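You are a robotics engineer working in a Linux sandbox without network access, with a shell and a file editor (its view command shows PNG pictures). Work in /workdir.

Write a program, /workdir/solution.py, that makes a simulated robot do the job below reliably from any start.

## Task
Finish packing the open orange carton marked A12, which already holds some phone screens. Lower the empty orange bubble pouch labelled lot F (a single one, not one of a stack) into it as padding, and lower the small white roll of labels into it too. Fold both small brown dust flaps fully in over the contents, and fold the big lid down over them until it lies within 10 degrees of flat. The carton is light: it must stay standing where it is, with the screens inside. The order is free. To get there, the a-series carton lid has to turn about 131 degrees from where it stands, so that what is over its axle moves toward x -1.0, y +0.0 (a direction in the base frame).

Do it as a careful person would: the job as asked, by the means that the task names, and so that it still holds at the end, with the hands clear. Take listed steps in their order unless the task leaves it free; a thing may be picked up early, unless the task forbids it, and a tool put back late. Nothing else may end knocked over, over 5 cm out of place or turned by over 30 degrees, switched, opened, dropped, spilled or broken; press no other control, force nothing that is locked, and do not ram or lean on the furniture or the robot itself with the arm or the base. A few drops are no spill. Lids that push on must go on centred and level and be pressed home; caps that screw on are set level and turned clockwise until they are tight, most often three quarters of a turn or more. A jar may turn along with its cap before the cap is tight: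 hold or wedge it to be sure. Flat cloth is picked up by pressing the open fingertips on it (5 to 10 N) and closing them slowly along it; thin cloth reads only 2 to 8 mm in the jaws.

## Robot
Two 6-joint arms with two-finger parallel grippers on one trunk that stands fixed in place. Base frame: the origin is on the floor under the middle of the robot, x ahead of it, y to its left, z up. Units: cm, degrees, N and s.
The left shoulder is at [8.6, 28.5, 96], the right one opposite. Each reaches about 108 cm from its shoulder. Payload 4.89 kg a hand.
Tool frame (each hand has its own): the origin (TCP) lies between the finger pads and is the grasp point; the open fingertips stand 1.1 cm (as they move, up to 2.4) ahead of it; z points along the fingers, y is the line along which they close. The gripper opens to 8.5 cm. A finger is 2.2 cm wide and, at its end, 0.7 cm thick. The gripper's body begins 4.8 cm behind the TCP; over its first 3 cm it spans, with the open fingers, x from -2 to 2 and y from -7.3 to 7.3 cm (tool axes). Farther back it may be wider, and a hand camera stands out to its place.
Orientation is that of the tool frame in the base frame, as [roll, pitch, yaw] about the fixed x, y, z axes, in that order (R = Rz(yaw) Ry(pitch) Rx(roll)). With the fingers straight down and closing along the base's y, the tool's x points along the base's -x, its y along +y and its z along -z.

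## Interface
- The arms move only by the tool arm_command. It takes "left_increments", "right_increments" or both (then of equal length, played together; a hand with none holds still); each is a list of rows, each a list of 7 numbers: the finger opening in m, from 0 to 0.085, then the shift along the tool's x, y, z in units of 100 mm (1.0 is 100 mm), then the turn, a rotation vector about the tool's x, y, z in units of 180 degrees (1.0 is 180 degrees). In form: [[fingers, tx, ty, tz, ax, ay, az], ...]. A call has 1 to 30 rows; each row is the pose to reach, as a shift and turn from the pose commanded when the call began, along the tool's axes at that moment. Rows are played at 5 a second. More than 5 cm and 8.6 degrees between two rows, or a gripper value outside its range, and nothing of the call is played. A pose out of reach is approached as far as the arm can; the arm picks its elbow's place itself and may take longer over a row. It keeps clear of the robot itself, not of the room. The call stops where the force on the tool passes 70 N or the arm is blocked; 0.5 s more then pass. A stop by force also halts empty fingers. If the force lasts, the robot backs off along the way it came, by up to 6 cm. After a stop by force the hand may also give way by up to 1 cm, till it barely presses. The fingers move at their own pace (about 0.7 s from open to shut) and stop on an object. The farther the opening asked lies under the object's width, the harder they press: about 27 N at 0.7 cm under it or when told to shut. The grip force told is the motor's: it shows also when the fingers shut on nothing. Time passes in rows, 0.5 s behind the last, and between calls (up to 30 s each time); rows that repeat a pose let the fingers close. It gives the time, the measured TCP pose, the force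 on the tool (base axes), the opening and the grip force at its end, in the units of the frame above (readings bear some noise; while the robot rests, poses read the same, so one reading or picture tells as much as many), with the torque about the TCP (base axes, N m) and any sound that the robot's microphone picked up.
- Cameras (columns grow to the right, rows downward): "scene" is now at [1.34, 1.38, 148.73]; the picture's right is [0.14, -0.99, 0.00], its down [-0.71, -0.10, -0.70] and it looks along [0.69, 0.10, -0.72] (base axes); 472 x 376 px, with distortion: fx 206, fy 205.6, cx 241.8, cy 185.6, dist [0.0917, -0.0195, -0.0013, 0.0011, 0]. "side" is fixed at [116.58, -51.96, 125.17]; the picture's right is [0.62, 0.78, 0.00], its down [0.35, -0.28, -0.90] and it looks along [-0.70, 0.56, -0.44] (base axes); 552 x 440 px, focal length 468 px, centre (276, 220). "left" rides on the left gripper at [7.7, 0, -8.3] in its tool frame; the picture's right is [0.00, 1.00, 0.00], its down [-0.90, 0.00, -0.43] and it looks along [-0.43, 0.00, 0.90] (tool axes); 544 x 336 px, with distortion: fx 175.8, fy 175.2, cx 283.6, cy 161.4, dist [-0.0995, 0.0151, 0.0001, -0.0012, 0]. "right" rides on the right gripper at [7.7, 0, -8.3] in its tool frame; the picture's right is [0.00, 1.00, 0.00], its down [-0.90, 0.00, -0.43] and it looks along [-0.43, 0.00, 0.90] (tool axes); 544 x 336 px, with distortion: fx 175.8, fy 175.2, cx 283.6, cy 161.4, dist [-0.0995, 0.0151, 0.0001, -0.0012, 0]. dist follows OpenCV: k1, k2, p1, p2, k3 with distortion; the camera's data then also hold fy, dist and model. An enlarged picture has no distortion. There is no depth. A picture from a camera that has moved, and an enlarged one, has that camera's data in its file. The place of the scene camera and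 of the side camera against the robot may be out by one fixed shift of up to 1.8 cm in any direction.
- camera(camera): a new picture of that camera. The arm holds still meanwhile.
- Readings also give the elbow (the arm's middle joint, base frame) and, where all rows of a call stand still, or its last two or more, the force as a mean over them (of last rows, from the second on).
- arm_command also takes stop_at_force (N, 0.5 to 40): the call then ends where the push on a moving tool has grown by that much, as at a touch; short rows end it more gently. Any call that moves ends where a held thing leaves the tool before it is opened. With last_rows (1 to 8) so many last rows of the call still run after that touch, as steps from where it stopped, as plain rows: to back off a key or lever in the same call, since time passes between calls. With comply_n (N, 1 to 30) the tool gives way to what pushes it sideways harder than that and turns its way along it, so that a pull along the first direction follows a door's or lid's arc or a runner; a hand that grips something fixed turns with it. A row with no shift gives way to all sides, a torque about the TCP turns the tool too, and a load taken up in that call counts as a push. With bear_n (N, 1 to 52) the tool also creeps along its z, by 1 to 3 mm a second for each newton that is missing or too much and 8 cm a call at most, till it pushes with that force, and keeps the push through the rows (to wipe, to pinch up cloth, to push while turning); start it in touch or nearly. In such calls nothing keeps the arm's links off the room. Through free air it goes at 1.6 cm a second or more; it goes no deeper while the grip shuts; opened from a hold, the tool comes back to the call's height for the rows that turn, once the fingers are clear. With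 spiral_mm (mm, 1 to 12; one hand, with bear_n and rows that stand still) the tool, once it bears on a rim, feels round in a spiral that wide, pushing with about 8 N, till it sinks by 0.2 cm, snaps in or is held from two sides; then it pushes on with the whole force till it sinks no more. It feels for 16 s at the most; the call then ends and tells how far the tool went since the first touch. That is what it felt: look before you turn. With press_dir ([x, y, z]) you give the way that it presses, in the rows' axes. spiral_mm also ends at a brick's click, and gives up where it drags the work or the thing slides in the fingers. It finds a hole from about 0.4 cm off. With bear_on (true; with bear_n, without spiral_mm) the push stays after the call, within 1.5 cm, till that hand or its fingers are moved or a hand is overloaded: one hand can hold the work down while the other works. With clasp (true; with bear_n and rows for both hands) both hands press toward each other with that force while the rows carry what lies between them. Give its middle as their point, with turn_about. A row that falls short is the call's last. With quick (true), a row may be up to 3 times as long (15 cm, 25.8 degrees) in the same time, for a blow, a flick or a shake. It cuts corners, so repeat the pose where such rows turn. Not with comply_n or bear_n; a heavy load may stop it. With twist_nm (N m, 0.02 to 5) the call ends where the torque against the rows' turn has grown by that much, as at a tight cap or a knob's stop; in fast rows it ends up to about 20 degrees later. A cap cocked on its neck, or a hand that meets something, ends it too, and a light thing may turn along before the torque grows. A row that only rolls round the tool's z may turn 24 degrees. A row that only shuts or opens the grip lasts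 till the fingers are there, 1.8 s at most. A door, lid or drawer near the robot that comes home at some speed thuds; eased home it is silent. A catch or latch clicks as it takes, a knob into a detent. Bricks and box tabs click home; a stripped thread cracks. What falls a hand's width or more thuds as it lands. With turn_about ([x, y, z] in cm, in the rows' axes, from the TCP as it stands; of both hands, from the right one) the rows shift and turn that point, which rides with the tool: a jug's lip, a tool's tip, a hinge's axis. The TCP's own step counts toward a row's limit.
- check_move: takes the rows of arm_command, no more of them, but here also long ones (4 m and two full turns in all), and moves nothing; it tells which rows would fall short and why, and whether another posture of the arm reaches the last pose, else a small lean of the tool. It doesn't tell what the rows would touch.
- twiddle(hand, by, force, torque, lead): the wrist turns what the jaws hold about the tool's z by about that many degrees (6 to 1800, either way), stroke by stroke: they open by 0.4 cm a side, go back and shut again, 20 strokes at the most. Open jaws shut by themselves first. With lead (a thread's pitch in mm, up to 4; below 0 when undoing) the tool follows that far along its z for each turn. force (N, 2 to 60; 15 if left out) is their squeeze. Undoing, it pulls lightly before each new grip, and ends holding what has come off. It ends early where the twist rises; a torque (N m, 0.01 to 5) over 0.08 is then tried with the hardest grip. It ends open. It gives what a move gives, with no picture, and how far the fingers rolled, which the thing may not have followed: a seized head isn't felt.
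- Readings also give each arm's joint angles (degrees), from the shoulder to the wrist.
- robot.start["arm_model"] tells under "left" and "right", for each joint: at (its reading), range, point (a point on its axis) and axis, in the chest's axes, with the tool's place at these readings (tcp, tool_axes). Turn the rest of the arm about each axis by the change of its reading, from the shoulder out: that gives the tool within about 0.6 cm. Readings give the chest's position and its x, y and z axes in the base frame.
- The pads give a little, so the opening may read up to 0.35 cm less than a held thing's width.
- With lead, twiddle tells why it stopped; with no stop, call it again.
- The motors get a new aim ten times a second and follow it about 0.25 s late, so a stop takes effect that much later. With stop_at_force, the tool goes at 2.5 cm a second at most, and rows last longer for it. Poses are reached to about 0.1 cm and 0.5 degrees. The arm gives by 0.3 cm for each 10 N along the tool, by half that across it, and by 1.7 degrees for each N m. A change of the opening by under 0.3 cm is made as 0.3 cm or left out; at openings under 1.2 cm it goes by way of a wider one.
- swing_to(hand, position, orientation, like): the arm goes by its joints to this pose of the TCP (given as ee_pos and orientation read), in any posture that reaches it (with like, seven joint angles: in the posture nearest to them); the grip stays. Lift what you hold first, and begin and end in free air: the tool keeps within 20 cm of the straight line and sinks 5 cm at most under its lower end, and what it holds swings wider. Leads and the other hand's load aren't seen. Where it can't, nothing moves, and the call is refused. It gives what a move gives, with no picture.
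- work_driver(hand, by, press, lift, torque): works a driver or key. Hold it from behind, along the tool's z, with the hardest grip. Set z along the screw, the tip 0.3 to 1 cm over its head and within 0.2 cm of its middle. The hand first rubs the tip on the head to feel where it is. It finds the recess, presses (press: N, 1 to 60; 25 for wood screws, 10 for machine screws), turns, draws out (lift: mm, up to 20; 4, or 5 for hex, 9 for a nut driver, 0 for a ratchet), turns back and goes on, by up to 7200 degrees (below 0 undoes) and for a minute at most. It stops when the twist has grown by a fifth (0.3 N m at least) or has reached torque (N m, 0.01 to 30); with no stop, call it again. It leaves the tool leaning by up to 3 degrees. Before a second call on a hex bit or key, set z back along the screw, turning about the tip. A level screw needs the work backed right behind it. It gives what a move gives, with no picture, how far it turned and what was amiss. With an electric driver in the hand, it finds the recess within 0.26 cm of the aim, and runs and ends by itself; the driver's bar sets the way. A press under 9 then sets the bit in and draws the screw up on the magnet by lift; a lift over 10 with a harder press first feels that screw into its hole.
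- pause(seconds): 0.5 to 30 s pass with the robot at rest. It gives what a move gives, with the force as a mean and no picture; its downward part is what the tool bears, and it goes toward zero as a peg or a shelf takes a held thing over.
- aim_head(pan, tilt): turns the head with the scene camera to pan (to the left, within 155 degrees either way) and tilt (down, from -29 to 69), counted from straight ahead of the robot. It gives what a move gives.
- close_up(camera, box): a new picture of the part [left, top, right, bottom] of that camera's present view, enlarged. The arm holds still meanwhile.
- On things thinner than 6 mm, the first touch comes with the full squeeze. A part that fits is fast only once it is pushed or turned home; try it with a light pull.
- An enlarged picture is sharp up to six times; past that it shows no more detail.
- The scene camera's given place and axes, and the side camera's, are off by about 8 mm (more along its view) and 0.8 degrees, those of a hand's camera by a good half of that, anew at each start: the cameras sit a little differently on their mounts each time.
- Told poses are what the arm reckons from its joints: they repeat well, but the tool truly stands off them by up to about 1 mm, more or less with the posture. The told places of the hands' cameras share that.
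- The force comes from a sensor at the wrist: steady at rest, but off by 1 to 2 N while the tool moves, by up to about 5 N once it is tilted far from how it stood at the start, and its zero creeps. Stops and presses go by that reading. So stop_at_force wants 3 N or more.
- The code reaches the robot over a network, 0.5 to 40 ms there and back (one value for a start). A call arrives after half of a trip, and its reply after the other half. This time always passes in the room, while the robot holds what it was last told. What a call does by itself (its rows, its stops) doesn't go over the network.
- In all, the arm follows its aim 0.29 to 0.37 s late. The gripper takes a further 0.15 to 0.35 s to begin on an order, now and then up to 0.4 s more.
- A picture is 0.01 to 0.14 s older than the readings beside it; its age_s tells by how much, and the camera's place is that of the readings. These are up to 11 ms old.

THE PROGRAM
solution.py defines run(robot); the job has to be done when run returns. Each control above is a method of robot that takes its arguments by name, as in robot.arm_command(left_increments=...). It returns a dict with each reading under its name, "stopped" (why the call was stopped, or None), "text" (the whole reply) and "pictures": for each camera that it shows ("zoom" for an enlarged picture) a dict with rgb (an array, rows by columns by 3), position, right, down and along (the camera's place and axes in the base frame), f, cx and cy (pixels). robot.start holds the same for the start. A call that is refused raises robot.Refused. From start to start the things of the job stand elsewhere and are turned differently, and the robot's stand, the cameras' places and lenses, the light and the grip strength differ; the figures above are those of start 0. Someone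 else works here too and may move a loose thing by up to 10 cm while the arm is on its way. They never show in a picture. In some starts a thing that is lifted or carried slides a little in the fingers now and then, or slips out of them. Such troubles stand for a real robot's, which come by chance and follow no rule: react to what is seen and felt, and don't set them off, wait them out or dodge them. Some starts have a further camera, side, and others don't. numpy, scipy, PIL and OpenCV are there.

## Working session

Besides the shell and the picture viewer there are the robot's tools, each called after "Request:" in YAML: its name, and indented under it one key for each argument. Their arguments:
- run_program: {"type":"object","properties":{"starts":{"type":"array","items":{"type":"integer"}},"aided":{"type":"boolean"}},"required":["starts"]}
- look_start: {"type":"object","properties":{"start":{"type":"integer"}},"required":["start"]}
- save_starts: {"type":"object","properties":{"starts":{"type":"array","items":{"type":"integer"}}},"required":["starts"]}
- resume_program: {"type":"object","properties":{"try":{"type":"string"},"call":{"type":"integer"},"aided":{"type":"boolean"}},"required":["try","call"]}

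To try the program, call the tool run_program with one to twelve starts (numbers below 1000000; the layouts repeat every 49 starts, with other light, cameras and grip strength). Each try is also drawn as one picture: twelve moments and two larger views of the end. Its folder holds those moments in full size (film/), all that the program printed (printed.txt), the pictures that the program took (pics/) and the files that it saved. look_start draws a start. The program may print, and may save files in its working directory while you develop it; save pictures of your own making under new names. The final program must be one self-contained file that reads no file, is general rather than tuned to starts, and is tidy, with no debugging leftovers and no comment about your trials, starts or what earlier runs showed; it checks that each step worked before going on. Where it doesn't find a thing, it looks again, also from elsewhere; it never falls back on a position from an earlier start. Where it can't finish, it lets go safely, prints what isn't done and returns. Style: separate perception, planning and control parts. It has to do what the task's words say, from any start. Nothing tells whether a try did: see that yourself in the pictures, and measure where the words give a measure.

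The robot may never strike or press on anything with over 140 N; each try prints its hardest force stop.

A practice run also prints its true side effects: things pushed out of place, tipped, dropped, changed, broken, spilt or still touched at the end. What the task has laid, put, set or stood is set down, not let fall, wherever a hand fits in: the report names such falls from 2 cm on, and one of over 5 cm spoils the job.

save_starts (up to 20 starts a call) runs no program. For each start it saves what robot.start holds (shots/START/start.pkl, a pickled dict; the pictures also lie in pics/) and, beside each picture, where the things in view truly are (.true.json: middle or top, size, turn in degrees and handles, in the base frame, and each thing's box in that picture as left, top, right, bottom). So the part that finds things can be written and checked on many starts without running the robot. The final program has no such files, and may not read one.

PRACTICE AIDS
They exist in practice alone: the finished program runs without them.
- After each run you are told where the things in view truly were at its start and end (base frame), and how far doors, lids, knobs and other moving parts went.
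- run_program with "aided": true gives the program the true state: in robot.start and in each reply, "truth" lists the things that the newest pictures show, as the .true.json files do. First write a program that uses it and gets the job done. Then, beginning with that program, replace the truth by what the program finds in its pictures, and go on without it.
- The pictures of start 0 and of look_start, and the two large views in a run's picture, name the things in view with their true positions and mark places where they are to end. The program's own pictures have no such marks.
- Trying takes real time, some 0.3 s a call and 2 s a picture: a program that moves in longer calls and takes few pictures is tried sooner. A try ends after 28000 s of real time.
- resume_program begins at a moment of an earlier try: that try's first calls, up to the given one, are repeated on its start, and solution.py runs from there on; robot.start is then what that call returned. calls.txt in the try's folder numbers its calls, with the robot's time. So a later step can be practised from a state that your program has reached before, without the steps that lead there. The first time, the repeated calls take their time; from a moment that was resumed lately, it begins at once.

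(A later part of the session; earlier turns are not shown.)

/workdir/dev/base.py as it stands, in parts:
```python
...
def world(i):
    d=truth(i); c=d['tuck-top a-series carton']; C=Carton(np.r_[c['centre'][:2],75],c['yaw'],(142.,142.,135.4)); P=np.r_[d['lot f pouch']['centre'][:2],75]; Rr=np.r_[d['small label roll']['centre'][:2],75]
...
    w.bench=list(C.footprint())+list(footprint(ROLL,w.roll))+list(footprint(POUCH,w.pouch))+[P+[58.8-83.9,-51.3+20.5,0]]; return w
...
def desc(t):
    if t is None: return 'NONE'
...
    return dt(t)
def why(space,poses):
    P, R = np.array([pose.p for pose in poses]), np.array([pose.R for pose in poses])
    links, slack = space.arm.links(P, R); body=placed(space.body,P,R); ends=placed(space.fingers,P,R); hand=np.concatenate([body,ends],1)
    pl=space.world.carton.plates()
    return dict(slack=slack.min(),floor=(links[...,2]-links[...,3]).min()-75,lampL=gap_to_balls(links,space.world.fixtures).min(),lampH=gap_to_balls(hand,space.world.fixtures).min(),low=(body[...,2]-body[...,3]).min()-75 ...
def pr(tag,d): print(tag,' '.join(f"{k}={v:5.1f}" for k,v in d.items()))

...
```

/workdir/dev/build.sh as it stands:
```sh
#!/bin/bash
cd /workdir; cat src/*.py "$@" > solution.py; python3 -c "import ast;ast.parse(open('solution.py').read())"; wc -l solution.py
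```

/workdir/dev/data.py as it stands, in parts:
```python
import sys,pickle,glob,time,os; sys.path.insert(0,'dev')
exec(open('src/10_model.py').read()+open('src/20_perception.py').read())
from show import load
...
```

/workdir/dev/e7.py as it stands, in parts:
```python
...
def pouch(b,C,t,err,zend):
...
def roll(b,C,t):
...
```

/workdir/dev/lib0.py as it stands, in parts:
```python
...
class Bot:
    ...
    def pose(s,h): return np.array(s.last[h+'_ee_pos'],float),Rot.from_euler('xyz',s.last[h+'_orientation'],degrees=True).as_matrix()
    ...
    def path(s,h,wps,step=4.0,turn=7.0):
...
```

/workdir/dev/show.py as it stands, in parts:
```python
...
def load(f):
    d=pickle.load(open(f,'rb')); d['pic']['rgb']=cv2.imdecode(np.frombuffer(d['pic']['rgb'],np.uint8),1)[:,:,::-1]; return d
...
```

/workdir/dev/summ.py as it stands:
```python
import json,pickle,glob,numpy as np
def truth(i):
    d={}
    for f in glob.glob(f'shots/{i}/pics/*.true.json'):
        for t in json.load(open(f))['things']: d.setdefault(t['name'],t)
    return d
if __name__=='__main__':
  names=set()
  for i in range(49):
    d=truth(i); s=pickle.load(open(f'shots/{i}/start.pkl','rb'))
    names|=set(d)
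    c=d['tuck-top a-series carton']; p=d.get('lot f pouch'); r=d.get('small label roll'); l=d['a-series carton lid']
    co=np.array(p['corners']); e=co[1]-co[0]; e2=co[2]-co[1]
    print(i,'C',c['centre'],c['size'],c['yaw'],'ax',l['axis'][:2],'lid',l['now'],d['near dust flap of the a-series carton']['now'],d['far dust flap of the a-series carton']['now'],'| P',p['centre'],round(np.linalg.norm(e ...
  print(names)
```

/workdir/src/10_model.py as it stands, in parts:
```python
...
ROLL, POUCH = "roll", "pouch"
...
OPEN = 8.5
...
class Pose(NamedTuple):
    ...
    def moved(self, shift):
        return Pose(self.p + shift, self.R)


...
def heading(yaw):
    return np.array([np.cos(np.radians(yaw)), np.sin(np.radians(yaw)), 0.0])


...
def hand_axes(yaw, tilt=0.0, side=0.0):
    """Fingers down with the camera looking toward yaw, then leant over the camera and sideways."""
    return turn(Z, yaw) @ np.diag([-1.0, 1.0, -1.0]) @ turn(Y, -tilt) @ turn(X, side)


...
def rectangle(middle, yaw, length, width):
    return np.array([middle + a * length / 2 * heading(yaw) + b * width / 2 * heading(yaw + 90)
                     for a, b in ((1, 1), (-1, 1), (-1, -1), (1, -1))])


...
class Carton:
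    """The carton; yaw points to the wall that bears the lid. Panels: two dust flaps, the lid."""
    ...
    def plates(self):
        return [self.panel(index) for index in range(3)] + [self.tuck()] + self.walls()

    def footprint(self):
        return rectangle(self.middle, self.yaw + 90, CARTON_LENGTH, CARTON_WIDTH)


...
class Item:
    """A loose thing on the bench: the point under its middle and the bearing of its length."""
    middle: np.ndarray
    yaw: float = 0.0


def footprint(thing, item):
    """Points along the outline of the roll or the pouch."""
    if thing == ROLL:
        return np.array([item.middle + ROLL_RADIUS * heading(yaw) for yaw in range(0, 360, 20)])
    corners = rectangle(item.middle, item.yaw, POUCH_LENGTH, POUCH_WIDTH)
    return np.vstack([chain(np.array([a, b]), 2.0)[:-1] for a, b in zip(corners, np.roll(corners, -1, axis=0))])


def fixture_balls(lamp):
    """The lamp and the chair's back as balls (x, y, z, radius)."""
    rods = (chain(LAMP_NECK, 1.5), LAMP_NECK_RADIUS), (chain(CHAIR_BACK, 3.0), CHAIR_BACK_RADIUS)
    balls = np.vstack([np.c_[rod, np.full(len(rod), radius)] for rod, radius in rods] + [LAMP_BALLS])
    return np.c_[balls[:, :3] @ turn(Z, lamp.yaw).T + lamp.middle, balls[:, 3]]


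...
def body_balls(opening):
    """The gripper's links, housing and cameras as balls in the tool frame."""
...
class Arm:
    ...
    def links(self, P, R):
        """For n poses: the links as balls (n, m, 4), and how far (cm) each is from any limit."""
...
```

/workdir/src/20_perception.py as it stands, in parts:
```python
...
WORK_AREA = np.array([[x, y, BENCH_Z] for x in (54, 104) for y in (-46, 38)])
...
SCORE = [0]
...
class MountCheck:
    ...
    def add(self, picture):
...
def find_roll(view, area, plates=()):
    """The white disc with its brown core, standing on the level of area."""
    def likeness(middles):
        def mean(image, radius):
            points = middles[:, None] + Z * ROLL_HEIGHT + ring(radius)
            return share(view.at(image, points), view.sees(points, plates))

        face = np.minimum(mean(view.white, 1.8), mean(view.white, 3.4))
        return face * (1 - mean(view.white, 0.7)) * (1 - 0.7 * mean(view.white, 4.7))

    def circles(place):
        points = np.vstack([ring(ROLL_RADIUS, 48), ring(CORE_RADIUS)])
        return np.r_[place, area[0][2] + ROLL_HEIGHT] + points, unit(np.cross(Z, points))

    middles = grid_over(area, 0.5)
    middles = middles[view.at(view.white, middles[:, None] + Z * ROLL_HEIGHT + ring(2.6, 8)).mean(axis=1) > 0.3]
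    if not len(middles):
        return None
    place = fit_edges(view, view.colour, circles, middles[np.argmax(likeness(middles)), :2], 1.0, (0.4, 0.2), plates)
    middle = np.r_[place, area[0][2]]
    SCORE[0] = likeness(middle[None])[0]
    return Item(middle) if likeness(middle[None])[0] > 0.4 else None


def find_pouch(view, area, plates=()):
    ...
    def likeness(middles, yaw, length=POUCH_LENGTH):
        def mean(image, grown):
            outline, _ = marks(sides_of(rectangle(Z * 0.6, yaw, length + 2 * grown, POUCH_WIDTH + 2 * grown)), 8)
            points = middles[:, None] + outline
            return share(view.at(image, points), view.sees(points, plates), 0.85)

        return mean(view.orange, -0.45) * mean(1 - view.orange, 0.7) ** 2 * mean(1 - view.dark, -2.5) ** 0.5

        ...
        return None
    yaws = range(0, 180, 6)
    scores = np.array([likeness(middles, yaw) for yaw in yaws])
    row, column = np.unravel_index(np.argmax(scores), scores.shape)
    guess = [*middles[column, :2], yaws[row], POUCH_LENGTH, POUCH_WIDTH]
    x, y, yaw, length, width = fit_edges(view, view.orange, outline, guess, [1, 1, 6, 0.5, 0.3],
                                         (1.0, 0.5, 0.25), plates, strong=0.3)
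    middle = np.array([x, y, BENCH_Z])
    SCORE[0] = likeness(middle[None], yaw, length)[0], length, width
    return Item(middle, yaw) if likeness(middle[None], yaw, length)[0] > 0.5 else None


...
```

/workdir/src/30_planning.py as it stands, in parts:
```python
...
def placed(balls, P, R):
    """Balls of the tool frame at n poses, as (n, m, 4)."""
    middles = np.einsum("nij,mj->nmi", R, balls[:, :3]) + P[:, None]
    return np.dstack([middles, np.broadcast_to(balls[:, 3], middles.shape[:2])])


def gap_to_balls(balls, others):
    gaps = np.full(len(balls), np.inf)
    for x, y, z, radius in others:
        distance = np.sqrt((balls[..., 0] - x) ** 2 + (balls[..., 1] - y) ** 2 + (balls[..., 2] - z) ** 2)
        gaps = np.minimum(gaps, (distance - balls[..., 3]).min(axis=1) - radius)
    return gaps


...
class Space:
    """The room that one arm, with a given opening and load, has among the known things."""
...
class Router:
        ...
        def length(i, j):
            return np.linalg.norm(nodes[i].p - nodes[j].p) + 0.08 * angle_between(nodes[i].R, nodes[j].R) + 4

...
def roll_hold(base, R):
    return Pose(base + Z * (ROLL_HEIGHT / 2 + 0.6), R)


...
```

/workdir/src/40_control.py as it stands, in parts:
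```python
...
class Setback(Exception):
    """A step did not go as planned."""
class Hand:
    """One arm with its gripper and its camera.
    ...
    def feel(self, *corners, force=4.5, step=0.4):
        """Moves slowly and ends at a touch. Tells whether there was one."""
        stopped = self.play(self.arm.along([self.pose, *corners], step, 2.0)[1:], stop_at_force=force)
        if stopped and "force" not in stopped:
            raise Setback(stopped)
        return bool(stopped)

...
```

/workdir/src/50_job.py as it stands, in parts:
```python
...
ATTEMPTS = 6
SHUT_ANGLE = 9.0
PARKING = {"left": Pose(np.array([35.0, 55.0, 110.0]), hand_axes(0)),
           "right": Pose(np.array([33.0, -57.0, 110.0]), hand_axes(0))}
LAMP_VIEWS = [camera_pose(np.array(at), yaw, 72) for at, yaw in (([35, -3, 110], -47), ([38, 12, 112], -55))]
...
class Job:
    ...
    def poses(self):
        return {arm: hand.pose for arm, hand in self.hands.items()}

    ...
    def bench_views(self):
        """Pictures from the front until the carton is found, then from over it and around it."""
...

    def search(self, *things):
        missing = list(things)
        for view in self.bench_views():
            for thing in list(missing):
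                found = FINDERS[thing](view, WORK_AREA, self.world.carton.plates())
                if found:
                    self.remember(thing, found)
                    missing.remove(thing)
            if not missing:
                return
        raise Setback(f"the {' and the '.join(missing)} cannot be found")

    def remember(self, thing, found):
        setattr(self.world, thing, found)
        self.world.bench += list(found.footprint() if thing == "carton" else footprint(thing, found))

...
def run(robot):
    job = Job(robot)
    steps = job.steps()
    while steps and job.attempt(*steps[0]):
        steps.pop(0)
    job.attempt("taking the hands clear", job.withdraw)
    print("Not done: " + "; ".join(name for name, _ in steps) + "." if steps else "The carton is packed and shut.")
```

```bash
cd /workdir; head -14 runs/018_start35/log.txt | cut -c1-150; echo; cut -c1-150 runs/018_start44/log.txt | sed 's/ R\[.*//' ; echo; grep -h -E "ERR|angle|packed|lamp" runs/018_start{0,4}/log.txt | sed 's/ R\[.*//' | cut -c1-150
```

```text
[5 11s] lamp [ 62.8 -55.6] 0.0 0.77 mount [ 0.04  0.   -0.58]
[8 16s] carton left [ 82.97 -10.01] 89.9 [136. 144. 134.] [0.42 0.41 0.41 0.21] ERR [0.17 0.19] 0.5 R[70.2, -31.7, 76.8] P[88.9, -25.5, 75.4] top75.8 
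[8 16s] roll left [ 70.47 -31.62] 0.0 0.86 ERR [0.27 0.08] 0.0
[8 16s] pouch left [ 87.76 -31.22] 75.2 [ 0.52 18.15  9.54] ERR [-1.14 -5.72] 0.1
[11 23s] carton left [ 82.71 -10.14] 90.0 [147. 141. 132.] [0.49] ERR [-0.09  0.06] 0.5 R[70.2, -31.7, 76.8] P[88.9, -25.5, 75.4] top75.8 C[82.8, -10.
[11 23s] plan roll None
[11 23s] PRINT Setback in lowering the label roll into the carton: the roll is out of reach.
[14 29s] roll left [ 70.51 -31.65] 0.0 0.87 ERR [0.31 0.05] 0.0
[14 29s] plan roll None
[14 29s] PRINT Setback in lowering the label roll into the carton: the roll is out of reach.
[17 31s] roll left [ 70.51 -31.62] 0.0 0.86 ERR [0.31 0.08] 0.0
[17 31s] plan roll None
[17 31s] PRINT Setback in lowering the label roll into the carton: the roll is out of reach.
[20 33s] roll left [ 70.47 -31.59] 0.0 0.86 ERR [0.27 0.11] 0.0

[5 10s] lamp [ 62.8 -51.2] 0.0 0.75 mount [-0.56 -0.22  0.16]
[8 14s] carton left [75.34 -6.29] -179.9 [139. 141. 134.] [0.3  0.29 0.08 0.32] ERR [-0.66 -0.09] -0.5
[8 14s] roll left [ 74.06 -22.98] 0.0 0.93 ERR [-0.54 -0.08] 0.0
[8 14s] pouch left None [ 0.4  18.18 10.  ] 
[11 20s] pouch left None [ 0.44 18.37  9.26] 
[16 36s] pouch right [ 88.92 -20.71] 75.4 [ 0.73 18.34  9.51] ERR [ 0.02 -0.21] 0.3
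[19 44s] carton right [75.93 -6.44] -179.5 [140. 141. 134.] [0.55] ERR [-0.07 -0.24] -0.0
[19 44s] plan roll slide right 1.4 [ 73.59 -23.25  80.96] 30/40/0 [-3. -3.]
[24 59s] roll right [ 74.66 -22.96] 0.0 0.96 ERR [ 0.06 -0.06] 0.0
[27 65s]  feel right True [ 74.17 -23.25  81.03] goal [ 74.19 -23.23  79.76] F [ 1.7 -0.9  0.4] w 4.53
[28 67s]  bear right [ 71.22 -26.15  81.  ] [3.6 0.3 4.3] 4.53
[29 68s] plan roll right 13.4 [ 71.66 -25.96  77.4 ] 20/10/0 > [75.93 -6.44 78.9 ] -179/5/10
[33 77s] roll right [ 71.98 -25.7 ] 0.0 0.94 ERR [-0.02 -0.  ] 0.0
[35 82s]  feel right False [ 68.98 -26.78  77.4 ] goal [ 68.97 -26.8   77.4 ] F [0.3 0.  0.5] w 8.52
[36 84s]  feel right False [ 72.   -25.65  77.36] goal [ 71.98 -25.7   77.4 ] F [-0.1 -0.1  0. ] w 8.52
[37 86s]  fingers right 7.1 -> 7.92 [0.2 0.1 0.5]
[43 105s]  feel right True [75.95 -6.46 79.45] goal [75.93 -6.44 77.9 ] F [ 0.4  0.1 -0.7] w 7.92
[49 112s] carton right [75.93 -6.4 ] -179.5 [141. 143. 134.] [0.53] ERR [-0.07 -0.2 ] 0.5
[49 112s] roll right [75.88 -6.74] 0.0 0.86 ERR [-0.02 -0.14] 0.0
[49 112s] packed roll True 0.86
[49 112s] plan pouch slide right 2.1 [ 87.92 -25.59  78.16] 105/40/0 [-0. -9.]
[58 159s] pouch right [ 88.93 -20.6 ] 75.2 [ 0.6  18.53  9.6 ] ERR [ 0.03 -0.1 ] 0.2
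[61 166s]  feel right True [ 87.98 -25.45  77.81] goal [ 87.93 -25.47  76.96] F [-1.4 -2.9  1.6] w 4.56
[62 170s]  bear right [ 87.97 -34.43  77.74] [-1.9 -1.1  5.6] 4.56
[63 171s] plan pouch slide right 4.8 [ 87.14 -33.58  78.1 ] -30/45/0 [-18.   0.]
[71 195s] pouch right [ 88.89 -29.74] 76.0 [ 0.65 18.31  9.49] ERR [ 0.09 -0.24] 0.3
[74 202s]  feel right True [ 87.19 -33.77  77.87] goal [ 87.15 -33.74  76.9 ] F [3.  0.9 2.1] w 4.53
[75 208s]  bear right [ 69.14 -33.75  77.8 ] [3.8 0.3 3.8] 4.53
[76 209s] plan pouch right 4.7 [ 71.36 -29.86  77.69] 166/-20/0 > [76.08 -6.39 83.5 ] -180/-15/0
[81 219s] pouch right [ 70.13 -29.77] 76.9 [ 0.8  18.54  9.61] ERR [ 0.03 -0.37] 0.1
[84 227s]  feel right True [ 70.66 -29.88  77.41] goal [ 70.6  -29.88  76.49] F [1.4 0.7 1.4] w 7.05
[85 231s]  bear right [ 70.45 -29.8   78.22] [1.6 0.2 7.4] 0.96
[86 232s]  fingers right 0 -> 0.96 [1.2 0.4 7. ]
[93 266s]  feel right True [76.17 -6.4  83.38] goal [76.08 -6.39 82.5 ] F [1.6 0.4 2.2] w 0.84
[99 274s] carton right [75.93 -6.39] -179.5 [142. 143. 134.] [0.54] ERR [-0.07 -0.19] -0.1
[99 274s] packed pouch True 0.54
[99 274s] fold 0 ('left', np.float64(0.0), 0.0, '[75.79  9.56 95.73] 0/0/0')
[104 301s]  feel left False [75.92 -0.05 88.46] goal [75.87 -0.09 88.48] F [0.3 0.8 0.5] w 0.0
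[105 303s]  feel left True [75.95 -0.07 87.54] goal [75.92 -0.05 86.86] F [0.5 0.2 1.4] w 0.0
[110 310s] carton left [75.86 -6.11] -179.9 [ -2. 143. 134.] [0.51] ERR [-0.14  0.09] 0.1
[110 310s] angle 0 -6.0 [0.88 0.69]
[110 310s] fold 1 ('right', np.float64(2.1), 0.0, '[ 75.05 -21.67  95.45] -88/13/21')
[115 337s]  feel right False [ 75.01 -11.99  88.68] goal [ 75.03 -12.    88.65] F [1.9 0.6 0.4] w 0.0
[116 339s]  feel right True [ 75.03 -12.02  87.62] goal [ 75.01 -11.99  87.08] F [2.  0.7 2.6] w 0.0
[121 345s] carton right [75.99 -6.23] -179.4 [ -2.  -3. 135.] [0.49] ERR [-0.01 -0.03] 0.1
[121 345s] angle 1 -2.0 [0.94 0.13]
[121 345s] fold 2 ('left', np.float64(0.0), 0.0, '[61.3  -6.39 99.92] 1/0/0')
[127 376s]  feel left False [79.08 -6.24 89.84] goal [79.07 -6.19 89.81] F [0.6 0.  0.2] w 0.0
[128 378s]  feel left True [79.12 -6.2  88.39] goal [79.08 -6.24 87.04] F [0.  0.4 0.9] w 0.0
[133 385s] carton left [75.86 -6.04] -179.8 [-2. -3.  4.] [0.51] ERR [-0.14  0.16] -0.4
[133 385s] angle 2 2.0 [0.79 0.34]
[134 393s] PRINT The carton is packed and shut.

[5 14s] lamp [ 59.2 -52. ] 0.0 0.85 mount [-0.41  0.1   0.28]
[8 18s] carton left [68.74 13.  ] -0.8 [144. 139. 137.] [0.54 0.49 0.29 0.48] ERR [-0.16  0.2 ] -0.2
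[8 18s] roll left [ 66.46 -26.77] 0.0 0.84 ERR [-0.44  0.33] 0.0
[8 18s] pouch left [ 83.38 -20.45] 74.6 [ 0.76 18.26  9.24] ERR [-0.52  0.05] -0.4
[11 24s] carton left [68.75 12.88] -0.2 [144. 147. 131.] [0.52] ERR [-0.15  0.08] 0.3
[14 31s] roll left [ 66.79 -27.02] 0.0 0.92 ERR [-0.11  0.08] 0.0
[27 60s] carton left [68.84 12.94] -0.8 [143. 142. 129.] [0.52] ERR [-0.06  0.14] -0.2
[27 60s] roll left [68.72 12.98] 0.0 1.0 ERR [-0.18  0.08] 0.0
[27 60s] packed roll True 1.0
[32 76s] pouch right [ 83.71 -20.72] 74.8 [ 0.85 18.55  9.37] ERR [-0.19 -0.22] -0.3
[42 102s] pouch left [ 77.55 -20.51] 73.5 [ 0.87 18.35  9.41] ERR [-0.25 -0.11] -0.2
[58 139s] carton left [68.89 12.94] -0.8 [144. 142. 129.] [0.58] ERR [-0.01  0.14] -0.3
[58 139s] packed pouch True 0.57
[68 164s] carton left [68.8  12.87] -0.8 [ -4. 141. 140.] [0.54] ERR [-0.1   0.07] -0.2
[68 164s] angle 0 -4.0 [0.95 0.36]
[78 187s] carton left [68.78 12.88] -0.9 [ -2.  -2. 137.] [0.51] ERR [-0.12  0.08] -0.3
[78 187s] angle 1 0.0 [0.91 0.39]
[89 216s] carton left [68.79 12.92] -0.8 [-2. -2.  5.] [0.53] ERR [-0.11  0.12] -0.2
[89 216s] angle 2 4.0 [0.89 0.05]
[90 221s] PRINT The carton is packed and shut.
[5 13s] lamp [ 63.2 -56.4] 0.0 0.76 mount [0.19 0.31 0.23]
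[8 17s] carton left [80.2   5.03] -0.0 [144. 144. 141.] [0.52 0.51 0.52 0.29] ERR [0.2  0.03] -0.0
[8 17s] roll left [68.47  1.1 ] 0.0 0.93 ERR [ 0.07 -0.  ] 0.0
[8 17s] pouch left [ 89.09 -25.72] 74.9 [ 0.73 18.34  9.32] ERR [ 0.19 -0.22] -0.2
[11 23s] carton left [80.09  5.  ] 0.1 [147. 144. 135.] [0.51] ERR [0.09 0.  ] 0.1
[15 37s] roll left [68.43  1.09] 0.0 0.96 ERR [ 0.03 -0.01] 0.0
[24 60s] roll right [68.35 -4.05] 0.0 0.97 ERR [-0.05 -0.15] 0.0
[27 64s] roll right [68.36 -4.03] 0.0 0.98 ERR [-0.04 -0.13] 0.0
[41 93s] carton right [80.07  4.89] 0.1 [141. 143. 136.] [0.54] ERR [ 0.07 -0.11] 0.1
[41 93s] roll right [80.13  4.91] 0.0 1.0 ERR [ 0.03 -0.09] 0.0
[41 93s] packed roll True 1.0
[44 103s] pouch right [ 88.76 -25.92] 75.0 [ 0.87 18.61  9.46] ERR [-0.14 -0.42] -0.0
[53 121s] pouch right [ 76.88 -25.87] 73.0 [ 0.89 18.38  9.49] ERR [-0.12 -0.37] 0.2
[69 159s] carton right [80.12  4.91] 0.2 [142. 143. 136.] [0.54] ERR [ 0.12 -0.09] 0.2
[69 159s] packed pouch True 0.59
[82 196s] carton left [80.02  5.04] 0.2 [ -4. 141. 143.] [0.51] ERR [0.02 0.04] 0.2
[82 196s] angle 0 -6.0 [0.94 0.36]
[92 221s] carton left [80.05  5.04] -0.1 [ -3.  -4. 137.] [0.46] ERR [-0.05  0.04] -0.1
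[92 221s] angle 1 -2.0 [0.94 0.4 ]
[101 250s] carton left [80.11  5.05] -0.0 [-3. -4.  4.] [0.52] ERR [0.11 0.05] -0.0
[101 250s] angle 2 6.0 [0.83 0.12]
[102 257s] PRINT The carton is packed and shut.
```

```bash
cd /workdir; cat dev/base.py dev/feas2.py; grep plan runs/016_start35/log.txt
```

```text
import sys,pickle,time; sys.path.insert(0,'dev')
exec(open('src/10_model.py').read()+open('src/30_planning.py').read())
from summ import truth
np.set_printoptions(precision=1,suppress=True,linewidth=170)
s=pickle.load(open('shots/0/start.pkl','rb')); arms=[Arm(n,s) for n in('left','right')]
def world(i):
    d=truth(i); c=d['tuck-top a-series carton']; C=Carton(np.r_[c['centre'][:2],75],c['yaw'],(142.,142.,135.4)); P=np.r_[d['lot f pouch']['centre'][:2],75]; Rr=np.r_[d['small label roll']['centre'][:2],75]
    w= World({arms[0]:Pose(np.array([35,55,110.]),hand_axes(0)),arms[1]:Pose(np.array([33,-57,110.]),hand_axes(0))},fixture_balls(Item(P+[58.8-83.9,-51.3+20.5,0],0)),C,Item(Rr),Item(P,75.))
    w.bench=list(C.footprint())+list(footprint(ROLL,w.roll))+list(footprint(POUCH,w.pouch))+[P+[58.8-83.9,-51.3+20.5,0]]; return w
def tl(p): 
    R=p.R; yaw=bearing(R[:,1])-90; return f"{wrap(yaw):4.0f}/{np.degrees(np.arctan2(R[:,2]@heading(yaw),-R[2,2])):3.0f}"
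def dt(t): return f"{t.grasp.arm.name[0]}{t.cost:4.1f} {tl(t.grasp.approach[-1])}>{tl(t.placing.lowering[-1])}/{np.degrees(np.arcsin(t.placing.lowering[-1].R[2,1])):3.0f}"
def desc(t):
    if t is None: return 'NONE'
    if isinstance(t,Slide): return f"[slide {t.arm.name[0]}{t.cost:4.1f} {tl(t.touch)} {tuple(t.shift[:2].astype(int).tolist())}]"
    return dt(t)
def why(space,poses):
    P, R = np.array([pose.p for pose in poses]), np.array([pose.R for pose in poses])
    links, slack = space.arm.links(P, R); body=placed(space.body,P,R); ends=placed(space.fingers,P,R); hand=np.concatenate([body,ends],1)
    pl=space.world.carton.plates()
    return dict(slack=slack.min(),floor=(links[...,2]-links[...,3]).min()-75,lampL=gap_to_balls(links,space.world.fixtures).min(),lampH=gap_to_balls(hand,space.world.fixtures).min(),low=(body[...,2]-body[...,3]).min()-75,cL=gap_to_plates(links,pl).min(),cB=gap_to_plates(body,pl).min(),cF=gap_to_plates(ends,pl).min())
def pr(tag,d): print(tag,' '.join(f"{k}={v:5.1f}" for k,v in d.items()))

def full(w,thing):
    o=[]
    for k in range(5):
        t=plan_packing(w,thing,k<4); o.append(desc(t))
        if not isinstance(t,Slide): break
        w=shifted(w,thing,t.shift); w.bench+=list(footprint(thing,getattr(w,thing)))
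    return ' '.join(o)
exec(open('dev/base.py').read())
for i in map(int,sys.argv[1:]) if sys.argv[1:] else range(49):
    w=world(i); t0=time.time()
    o=[full(w,ROLL),'|']; w.roll=None; t1=time.time()
    o+=[full(w,POUCH),'|']; t2=time.time()
    for k in range(3):
        f=plan_fold(w,k); o.append('None' if f is None else f"{f.arm.name[0]}{f.cost:4.1f} {tl(f.hover)}/{np.degrees(np.arcsin(f.hover.R[2,1])):3.0f} w{f.opening:.0f}"); w.carton=w.carton.with_angle(k,0)
    print(f"{i:2d}",*o,f"{t1-t0:.0f} {t2-t1:.0f} {time.time()-t2:.0f}",flush=True)
[11 18s] plan roll left 19.3 [ 70.2 -31.7  77.4] -40/20/0 > [ 83.8  -10.21  78.9 ] 88/5/-15
[28 57s] plan pouch slide right 4.0 [ 88.43 -25.23  78.16] -30/40/0 [array([-15.,  -3.])]
[38 84s] plan pouch right 1.5 [ 74.52 -28.67  77.64] 165/-15/0 > [ 82.59 -10.34  83.49] 91/-15/-5
```

```bash
cd /workdir; python3 - <<'EOF'
p='src/10_model.py'; s=open(p).read()
s=s.replace('''    """A loose thing on the bench: the point under its middle and the bearing of its length."""
    middle: np.ndarray
    yaw: float = 0.0
''','''    """A thing on the bench: the point under its middle, the bearing of its length, and how well
    (0 to 1) it matched in the picture."""
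    middle: np.ndarray
    yaw: float = 0.0
    match: float = 1.0
''')
open(p,'w').write(s)
p='src/20_perception.py'; s=open(p).read()
s=s.replace('''    SCORE[0] = likeness(middle[None])[0]
    return Item(middle) if likeness(middle[None])[0] > 0.4 else None''','''    roll = Item(middle, match=likeness(middle[None])[0])
    SCORE[0] = roll.match
    return roll if roll.match > 0.4 else None''')
s=s.replace('''    SCORE[0] = likeness(middle[None], yaw, length)[0], length, width
    return Item(middle, yaw) if likeness(middle[None], yaw, length)[0] > 0.5 else None''','''    pouch = Item(middle, yaw, likeness(middle[None], yaw, length)[0])
    SCORE[0] = pouch.match, length, width
    return pouch if pouch.match > 0.45 else None''')
open(p,'w').write(s)
p='src/50_job.py'; s=open(p).read()
a=s.index("    def search(self"); b=s.index("    def remember")
s=s[:a]+'''    def search(self, *things):
        """Looks on until the things are clearly seen, and keeps the best sighting of each."""
        sightings = {thing: [] for thing in things}
        for view in self.bench_views():
            for thing, items in sightings.items():
                if not any(item.match > CLEAR_MATCH for item in items):
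                    items += filter(None, [FINDERS[thing](view, WORK_AREA, self.world.carton.plates())])
            if all(any(item.match > CLEAR_MATCH for item in items) for items in sightings.values()):
                break
        for thing, items in sightings.items():
            if not items:
                raise Setback(f"the {thing} cannot be found")
            self.remember(thing, max(items, key=lambda item: item.match))

'''+s[b:]
s=s.replace("SHUT_ANGLE = 9.0\n","SHUT_ANGLE = 9.0\nCLEAR_MATCH = 0.62\n")
open(p,'w').write(s)
EOF
cat > dev/sim.py <<'EOF'
"""kinematic stand-in: python3 dev/sim.py move_prob reps layouts..."""
import sys,pickle,time,glob; sys.path.insert(0,'dev')
exec(''.join(open(f).read() for f in sorted(glob.glob('src/*.py'))))
from summ import truth
np.set_printoptions(precision=1,suppress=True,linewidth=200)
_b=open('dev/base.py').read(); exec(_b[_b.index('def tl'):_b.index('def why')])
class S: pass
def noise(s): return np.r_[S.rng.normal(size=2)*s,0]
class MountCheck:
    def __init__(s,*a): s.error=np.zeros(3)
def play(h,poses,openings=None,**o):
    if o.get('stop_at_force') and np.allclose(poses[-1].p[:2],h.pose.p[:2],atol=.3) and o['stop_at_force']<5: poses=poses[:max(1,len(poses)-3)]; stop='force'
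    else: stop=None
    P=np.array([q.p for q in poses]); R=np.array([q.R for q in poses]); links,slack=h.arm.links(P,R)
    g=gap_to_balls(np.concatenate([links,placed(np.vstack([body_balls(h.opening),h.load]),P,R)],1),S.fix).min(); S.gap=min(S.gap,g); S.slack=min(S.slack,slack.min())
    if 'bear_n' in o and openings is None:
        for th in(ROLL,POUCH):
            if th==S.cur: S.T[th]=replace(S.T[th],middle=S.T[th].middle+(poses[-1].p-h.pose.p)*[1,1,0])
    if len(h.load): S.off=min(S.off,(P[:,0]-S.edge).min())
    S.t+=len(poses)*.2+.5; h.pose=poses[-1]
    if openings: h.opening=openings[-1]
    h.width=7.9 if abs(h.opening-7.1)<.01 else 0.9 if h.opening==0 and S.cur==POUCH else h.opening
    return stop
Hand.play=play
def view(h,around=None): S.near=around is not None and np.ptp(around[:,0])<40; return None
Hand.view=view
def find_lamp(v): return Item(S.lamp+S.lerr)
def find_carton(v,g=None):
    C=S.T['carton']; return Carton(C.middle+noise(.12 if g else .35),C.yaw+S.rng.normal()*.3,tuple(a+S.rng.normal()*3 if g is None or b>90 else 0. for a,b in zip(C.angles,(g or C).angles)))
def free(th,item):
    o=footprint(th,item); others=[S.T['carton'].footprint()]+[footprint(n,S.T[n]) for n in(ROLL,POUCH) if n!=th and n not in S.packed]+[rectangle(S.lamp+[42.2,48.3,0],0,14,20),rectangle(S.lamp+[25.2,0,0],75,19,10)]
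    return o[:,0].min()>S.edge and all(cv2.pointPolygonTest(np.float32(q[:,:2]),p[:2].tolist(),True)<-1 for q in others for p in list(o)+[item.middle])
def finder(th):
    def f(v,area,pl=()):
        if S.near and S.move==th:
            S.move=None
            for _ in range(100):
                d=heading(S.rng.uniform(0,360))*S.rng.uniform(4,10); it=replace(S.T[th],middle=S.T[th].middle+d)
                if free(th,it): S.T[th]=it; S.o.append(f'MOVED{d[:2]}'); break
        t=S.T[th]; return Item(t.middle+noise(.12 if S.near else .3),t.yaw+S.rng.normal()*.3)
    return f
FINDERS={th:finder(th) for th in(ROLL,POUCH)}
def is_packed(v,c,t): S.packed.add(t); S.cur=None; return True
def panel_angle(v,c,i): return 0
_pp=plan_packing
def plan_packing(w,th,**k): r=_pp(w,th,**k); S.cur=th; S.o.append(desc(r)); S.w=w; return r
_pf=plan_fold
def plan_fold(w,i,**k): S.cur=None; f=_pf(w,i,**k); S.o.append('F:None' if f is None else f"F{f.arm.name[0]}{f.cost:.0f}"); return f
_print=print
def print(s): S.o.append('!'+s.split(': ')[-1][:40] if 'packed and' not in s else 'OK'); S.bad|=s.startswith('Not done'); S.set+=s.startswith('Setb')
def trial(i,seed,pm):
    S.rng=np.random.default_rng([i,seed]); d=truth(i); c=d['tuck-top a-series carton']; P=np.r_[d['lot f pouch']['centre'][:2],75]
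    S.T={'carton':Carton(np.r_[c['centre'][:2],75],c['yaw'],(142.,142.,135.4)),ROLL:Item(np.r_[d['small label roll']['centre'][:2],75]),POUCH:Item(P,75.)}
    S.lamp=P+[58.8-83.9,-51.3+20.5,0]; S.fix=fixture_balls(Item(S.lamp)); S.lerr=noise(.6)+LB; S.edge=S.lamp[0]+.7
    S.o=[]; S.gap=S.slack=S.off=99; S.t=0; S.bad=False; S.set=0; S.cur=None; S.packed=set(); S.move=S.rng.choice([ROLL,POUCH]) if S.rng.random()<pm else None
    class Rb: start=pickle.load(open(f'shots/{i}/start.pkl','rb')); Refused=KeyError
    t0=time.time(); run(Rb)
    import itertools as I
    return f"{i}/{seed} {'FAIL' if S.bad else 'set' if S.set else 'ok'} gap{S.gap:.1f} sl{S.slack:.1f} off{S.off:.0f} t{S.t:.0f} cpu{time.time()-t0:.0f} L{S.lerr[:2]} "+' '.join(k for k,_ in I.groupby(S.o))
LB=np.array([-.3,0,0])
if __name__=='__main__':
    pm=float(sys.argv[1]); a,b=map(int,sys.argv[2].split('-'))
    for i in map(int,sys.argv[3:]) if sys.argv[3:] else range(49):
        for seed in range(a,b+1): _print(trial(i,seed,pm),flush=True)
EOF
export OMP_NUM_THREADS=1 OPENBLAS_NUM_THREADS=1; (timeout 560 python3 dev/sim.py 0 0-3 35 45 > v/s1.txt 2>&1 &  timeout 560 python3 dev/sim.py 0 0-3 44 7 > v/s2.txt 2>&1; wait); cut -c1-330 v/s1.txt v/s2.txt
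```

```text
35/0 FAIL gap16.3 sl3.3 off99 t30 cpu2 L[-1.   0.5] NONE !the roll is out of reach. NONE !the roll is out of reach. NONE !the roll is out of reach. NONE !the roll is out of reach. NONE !the roll is out of reach. NONE !the roll is out of reach. !lowering the label roll into the carton;
35/1 FAIL gap16.4 sl3.7 off99 t30 cpu2 L[-0.2 -0.2] NONE !the roll is out of reach. NONE !the roll is out of reach. NONE !the roll is out of reach. NONE !the roll is out of reach. NONE !the roll is out of reach. NONE !the roll is out of reach. !lowering the label roll into the carton;
35/2 ok gap1.9 sl1.0 off4 t184 cpu8 L[ 0.3 -0.8] r 9.5  -20/  0>  90/  0/-10 [slide r 1.1  -15/ 30 (-15, -3)] r 1.0  165/-15>  90/-15/  0 Fr7 Fl0 Fl1 OK
35/3 ok gap2.3 sl1.2 off5 t185 cpu7 L[-0.1 -0.5] r10.1  -40/  0>  90/  0/-10 [slide r 1.2  -15/ 35 (-15, -3)] r 1.6  165/-15>  90/-15/  0 Fr6 Fl0 Fl1 OK
45/0 ok gap3.8 sl1.5 off5 t202 cpu9 L[-0.6 -0.4] l 3.3  -40/  5>-179/  5/  0 [slide r 1.2  -45/ 40 (-9, 0)] l 1.0  165/-20>   0/-20/  0 Fl0 OK
45/1 ok gap3.7 sl1.5 off5 t202 cpu9 L[-1.  -0.5] l 3.3  -40/  5>-179/  5/  0 [slide r 1.2  -60/ 35 (-9, 0)] l 1.0  165/-20>   1/-20/  0 Fl0 OK
45/2 ok gap3.8 sl1.4 off5 t201 cpu8 L[0.  0.8] l 3.6  -40/  5>-179/  5/  0 [slide r 1.2  -60/ 35 (-9, 0)] l 1.0  165/-20>   1/-20/  0 Fl0 Fl1 OK
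45/3 ok gap4.0 sl1.5 off5 t202 cpu12 L[-1.7  0.1] l 3.3  -40/  5>-179/  5/  0 [slide r 1.2  -60/ 35 (-9, 0)] l 1.2  165/-20>   1/-20/  0 Fl0 OK
44/0 ok gap2.2 sl1.0 off5 t269 cpu49 L[0.6 0.1] [slide r 1.2   45/ 35 (-3, -3)] r 8.1   20/  5>-179/  5/ 10 [slide r 2.2  105/ 45 (0, -9)] [slide r 4.6  -30/ 45 (-15, 0)] r 5.7  165/-20> 180/-15/  0 Fl0 Fr2 Fl0 OK
44/1 ok gap2.2 sl0.6 off4 t280 cpu55 L[-0.2 -0. ] [slide r 1.4   30/ 40 (-3, -3)] r 9.4   20/ 10>-179/  5/ 10 [slide r 2.2  105/ 45 (0, -9)] [slide r 4.8  -30/ 45 (-18, 0)] r 3.0  165/-15>-180/-15/  0 Fl0 Fr2 Fl0 OK
44/2 ok gap2.2 sl1.0 off4 t286 cpu55 L[ 0.2 -0.2] [slide r 1.4   30/ 40 (-3, 0)] [slide r 1.0   30/ 25 (0, -3)] l 6.4    0/ 10>-179/ 10/  5 [slide r 2.2  105/ 45 (0, -9)] [slide r 4.9  -30/ 45 (-15, 0)] r 6.2  166/-20>-180/-15/  0 Fl0 Fr2 Fl1 OK
44/3 ok gap1.2 sl0.5 off4 t270 cpu31 L[1.4 1.5] [slide r 1.2   45/ 35 (-3, -3)] l 6.5    0/ 10>-179/ 10/  5 [slide r 3.4  -75/-55 (0, -9)] [slide r 5.4  -75/-55 (-15, 0)] r 6.1  165/-20>-180/-15/  0 Fl0 Fr3 Fl1 OK
7/0 ok gap3.6 sl3.4 off4 t155 cpu5 L[-0.3  0.2] l 0.0  -40/ 10>  90/ 10/  0 l 1.2  -15/ 25>  89/ 25/  0 Fl1 Fl0 Fl1 OK
7/1 ok gap3.6 sl3.6 off4 t155 cpu5 L[-0.1 -1.4] l 0.0  -40/ 10>  90/ 10/  0 l 1.2  -15/ 25>  90/ 25/  0 Fl1 Fl0 Fl1 OK
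7/2 ok gap3.5 sl3.5 off3 t155 cpu5 L[-0.2 -0.3] l 0.0  -40/ 10>  90/ 10/  0 l 1.2  -15/ 25>  90/ 25/  0 Fl1 Fl0 Fl1 OK
7/3 ok gap3.6 sl3.3 off4 t156 cpu5 L[-1.3  0. ] l 0.0  -40/ 10>  90/ 10/  0 l 1.2  -15/ 25>  90/ 25/  0 Fl1 Fl0 Fl1 OK
```

```bash
cd /workdir; cat > dev/w35.py <<'EOF'
exec(open('dev/base.py').read())
w=world(int(sys.argv[1])); C=w.carton
for arm in arms:
  for flip in(0,180):
    res=[]
    sp=Space(arm,replace(w,roll=None),OPEN)
    keys=list(itertools.product(range(-25,36,5),range(-20,21,5),(0,-1,1),(0,-.6,.6),(0,-8,8)))
    paths=[]
    for tilt,side,along,ac,dy in keys:
        R=hand_axes(C.yaw+flip+dy,tilt,side); spot=C.middle+along*heading(C.yaw+90)+ac*heading(C.yaw)+Z*1.5
        rest=roll_hold(spot,R); paths.append([rest.moved(Z*u) for u in np.linspace(12,-.4,6)])
    rooms=sp.rooms(paths)
    for name,m in(('basic',[k[3]==0 and k[4]==0 and abs(k[1])<20 for k in keys]),('all',[True]*len(keys))):
        idx=[i for i in np.argsort(-rooms) if m[i]][:2]
        for i in idx: pr(f"{arm.name[0]} {flip} {name} {keys[i]} {rooms[i]:.1f}",why(sp,paths[i]))
EOF
python3 dev/w35.py 35
```

```text
l 0 basic (-15, 0, -1, 0, 0) -0.1 slack=  0.4 floor= 15.0 lampL= 17.5 lampH= 19.2 low=  5.9 cL=  2.1 cB= -1.8 cF=  2.8
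l 0 basic (-20, 0, 0, 0, 0) -0.1 slack=  2.5 floor= 15.0 lampL= 16.1 lampH= 19.5 low=  5.8 cL=  1.1 cB= -1.7 cF=  3.1
l 0 all (0, 10, 0, -0.6, -8) 0.6 slack=  1.3 floor= 15.0 lampL= 15.0 lampH= 17.0 low=  5.3 cL=  2.2 cB=  0.6 cF=  2.6
l 0 all (5, 10, 0, 0.6, -8) 0.5 slack=  1.0 floor= 15.0 lampL= 14.1 lampH= 17.8 low=  5.2 cL=  2.3 cB=  0.6 cF=  2.6
l 180 basic (15, -5, -1, 0, 0) -0.0 slack=  2.3 floor= 15.0 lampL= 15.9 lampH= 20.8 low=  5.5 cL=  1.5 cB= -2.1 cF=  2.9
l 180 basic (15, -5, 0, 0, 0) -0.0 slack=  3.1 floor= 15.0 lampL= 15.4 lampH= 20.1 low=  5.5 cL=  1.6 cB= -2.1 cF=  3.2
l 180 all (-25, -20, -1, 0.6, -8) -0.0 slack=  0.5 floor= 14.1 lampL=  9.2 lampH= 16.9 low=  3.8 cL= -1.0 cB= -0.5 cF=  1.9
l 180 all (-10, -15, -1, -0.6, -8) -0.0 slack=  0.5 floor= 15.0 lampL= 11.6 lampH= 17.9 low=  4.6 cL=  1.0 cB= -0.1 cF=  2.1
r 0 basic (10, 15, 1, 0, 0) -0.1 slack= 11.9 floor= 15.0 lampL=  2.4 lampH= 17.2 low=  4.6 cL=  5.7 cB= -0.8 cF=  2.4
r 0 basic (-20, 0, 1, 0, 0) -0.1 slack=  4.6 floor= 15.0 lampL=  7.0 lampH= 19.3 low=  5.8 cL=  1.1 cB= -1.7 cF=  2.8
r 0 all (0, 20, -1, -0.6, 8) 0.4 slack= 12.0 floor= 15.0 lampL=  3.4 lampH= 17.2 low=  4.2 cL=  5.9 cB=  0.5 cF=  2.5
r 0 all (5, 20, -1, -0.6, 0) 0.4 slack= 12.0 floor= 15.0 lampL=  3.1 lampH= 17.1 low=  4.2 cL=  5.7 cB=  0.5 cF=  2.9
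r 180 basic (15, -5, 0, 0, 0) -0.0 slack=  6.7 floor= 15.0 lampL=  5.8 lampH= 20.1 low=  5.5 cL=  2.6 cB= -2.1 cF=  3.2
r 180 basic (15, 5, 1, 0, 0) -0.0 slack=  3.4 floor= 15.0 lampL=  4.7 lampH= 20.0 low=  5.5 cL=  2.6 cB= -2.1 cF=  2.9
r 180 all (-20, -15, 1, 0, -8) -0.0 slack= 11.4 floor= 15.0 lampL=  2.5 lampH= 16.6 low=  4.4 cL=  4.7 cB= -0.8 cF=  2.1
r 180 all (10, 10, -1, 0.6, 8) -0.0 slack=  0.5 floor= 15.0 lampL=  4.0 lampH= 22.2 low=  5.1 cL=  3.1 cB= -1.6 cF=  2.3
```

```bash
cd /workdir; cat > dev/w35.py <<'EOF'
exec(open('dev/base.py').read())
w=world(int(sys.argv[1])); C=w.carton
for arm in arms:
  for flip in(0,180):
    sp=Space(arm,replace(w,roll=None),OPEN)
    keys=list(itertools.product(range(-25,36,5),range(-25,26,5),(0,-1,1,-2,2,-3,3),(0,-.6,.6),(0,-10,10)))
    paths=[]
    for tilt,side,along,ac,dy in keys:
        R=hand_axes(C.yaw+flip+dy,tilt,side); spot=C.middle+along*heading(C.yaw+90)+ac*heading(C.yaw)+Z*1.5
        rest=roll_hold(spot,R); paths.append([rest.moved(Z*u) for u in np.linspace(12,-.4,6)])
    rooms=sp.rooms(paths)
    for name,m in(('along',[k[3]==0 and k[4]==0 for k in keys]),('ac',[k[4]==0 for k in keys]),('yaw',[k[3]==0 for k in keys]),('all',[True]*len(keys))):
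        idx=[i for i in np.argsort(-rooms) if m[i] and rooms[i]>=0]
        for i in idx[:2]: pr(f"{arm.name[0]} {flip} {name} n={len(idx)} {keys[i]} {rooms[i]:.1f}",why(sp,paths[i]))
EOF
python3 dev/w35.py 35
```

```text
l 0 ac n=1 (0, 10, 0, -0.6, 0) 0.5 slack=  1.0 floor= 15.0 lampL= 14.4 lampH= 17.0 low=  5.3 cL=  2.2 cB=  0.8 cF=  3.3
l 0 yaw n=2 (0, 10, 0, 0, 10) 0.3 slack=  0.8 floor= 15.0 lampL= 14.2 lampH= 17.8 low=  5.3 cL=  2.3 cB=  0.6 cF=  3.0
l 0 yaw n=2 (5, 10, 0, 0, -10) 0.3 slack=  0.8 floor= 15.0 lampL= 13.6 lampH= 17.3 low=  5.2 cL=  2.2 cB=  0.8 cF=  2.9
l 0 all n=6 (0, 10, 0, -0.6, -10) 0.6 slack=  1.3 floor= 15.0 lampL= 15.2 lampH= 17.0 low=  5.3 cL=  2.2 cB=  0.6 cF=  2.5
l 0 all n=6 (5, 10, 0, 0.6, -10) 0.5 slack=  1.1 floor= 15.0 lampL= 14.2 lampH= 17.8 low=  5.2 cL=  2.2 cB=  0.6 cF=  2.4
r 0 along n=8 (10, 25, -2, 0, 0) 1.1 slack= 12.0 floor= 14.8 lampL=  3.6 lampH= 17.9 low=  3.5 cL=  4.4 cB=  1.0 cF=  2.3
r 0 along n=8 (5, 25, -3, 0, 0) 0.5 slack= 12.0 floor= 14.9 lampL=  3.8 lampH= 18.1 low=  3.6 cL=  4.3 cB=  0.6 cF=  1.3
r 0 ac n=27 (5, 25, -2, -0.6, 0) 1.6 slack= 12.0 floor= 14.9 lampL=  4.1 lampH= 17.4 low=  3.6 cL=  4.7 cB=  1.0 cF=  2.3
r 0 ac n=27 (10, 25, -2, 0.6, 0) 1.4 slack= 12.0 floor= 14.8 lampL=  3.9 lampH= 18.3 low=  3.5 cL=  4.3 cB=  0.9 cF=  2.3
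r 0 yaw n=24 (10, 25, -3, 0, -10) 1.4 slack= 12.0 floor= 14.8 lampL=  4.2 lampH= 18.4 low=  3.5 cL=  4.0 cB=  0.9 cF=  1.4
r 0 yaw n=24 (10, 25, -2, 0, -10) 1.4 slack= 12.0 floor= 14.8 lampL=  4.8 lampH= 18.2 low=  3.5 cL=  4.5 cB=  0.9 cF=  2.4
r 0 all n=71 (5, 25, -2, -0.6, 0) 1.6 slack= 12.0 floor= 14.9 lampL=  4.1 lampH= 17.4 low=  3.6 cL=  4.7 cB=  1.0 cF=  2.3
r 0 all n=71 (10, 25, -2, -0.6, -10) 1.6 slack= 12.0 floor= 14.8 lampL=  4.5 lampH= 17.8 low=  3.5 cL=  4.5 cB=  0.9 cF=  2.0
```

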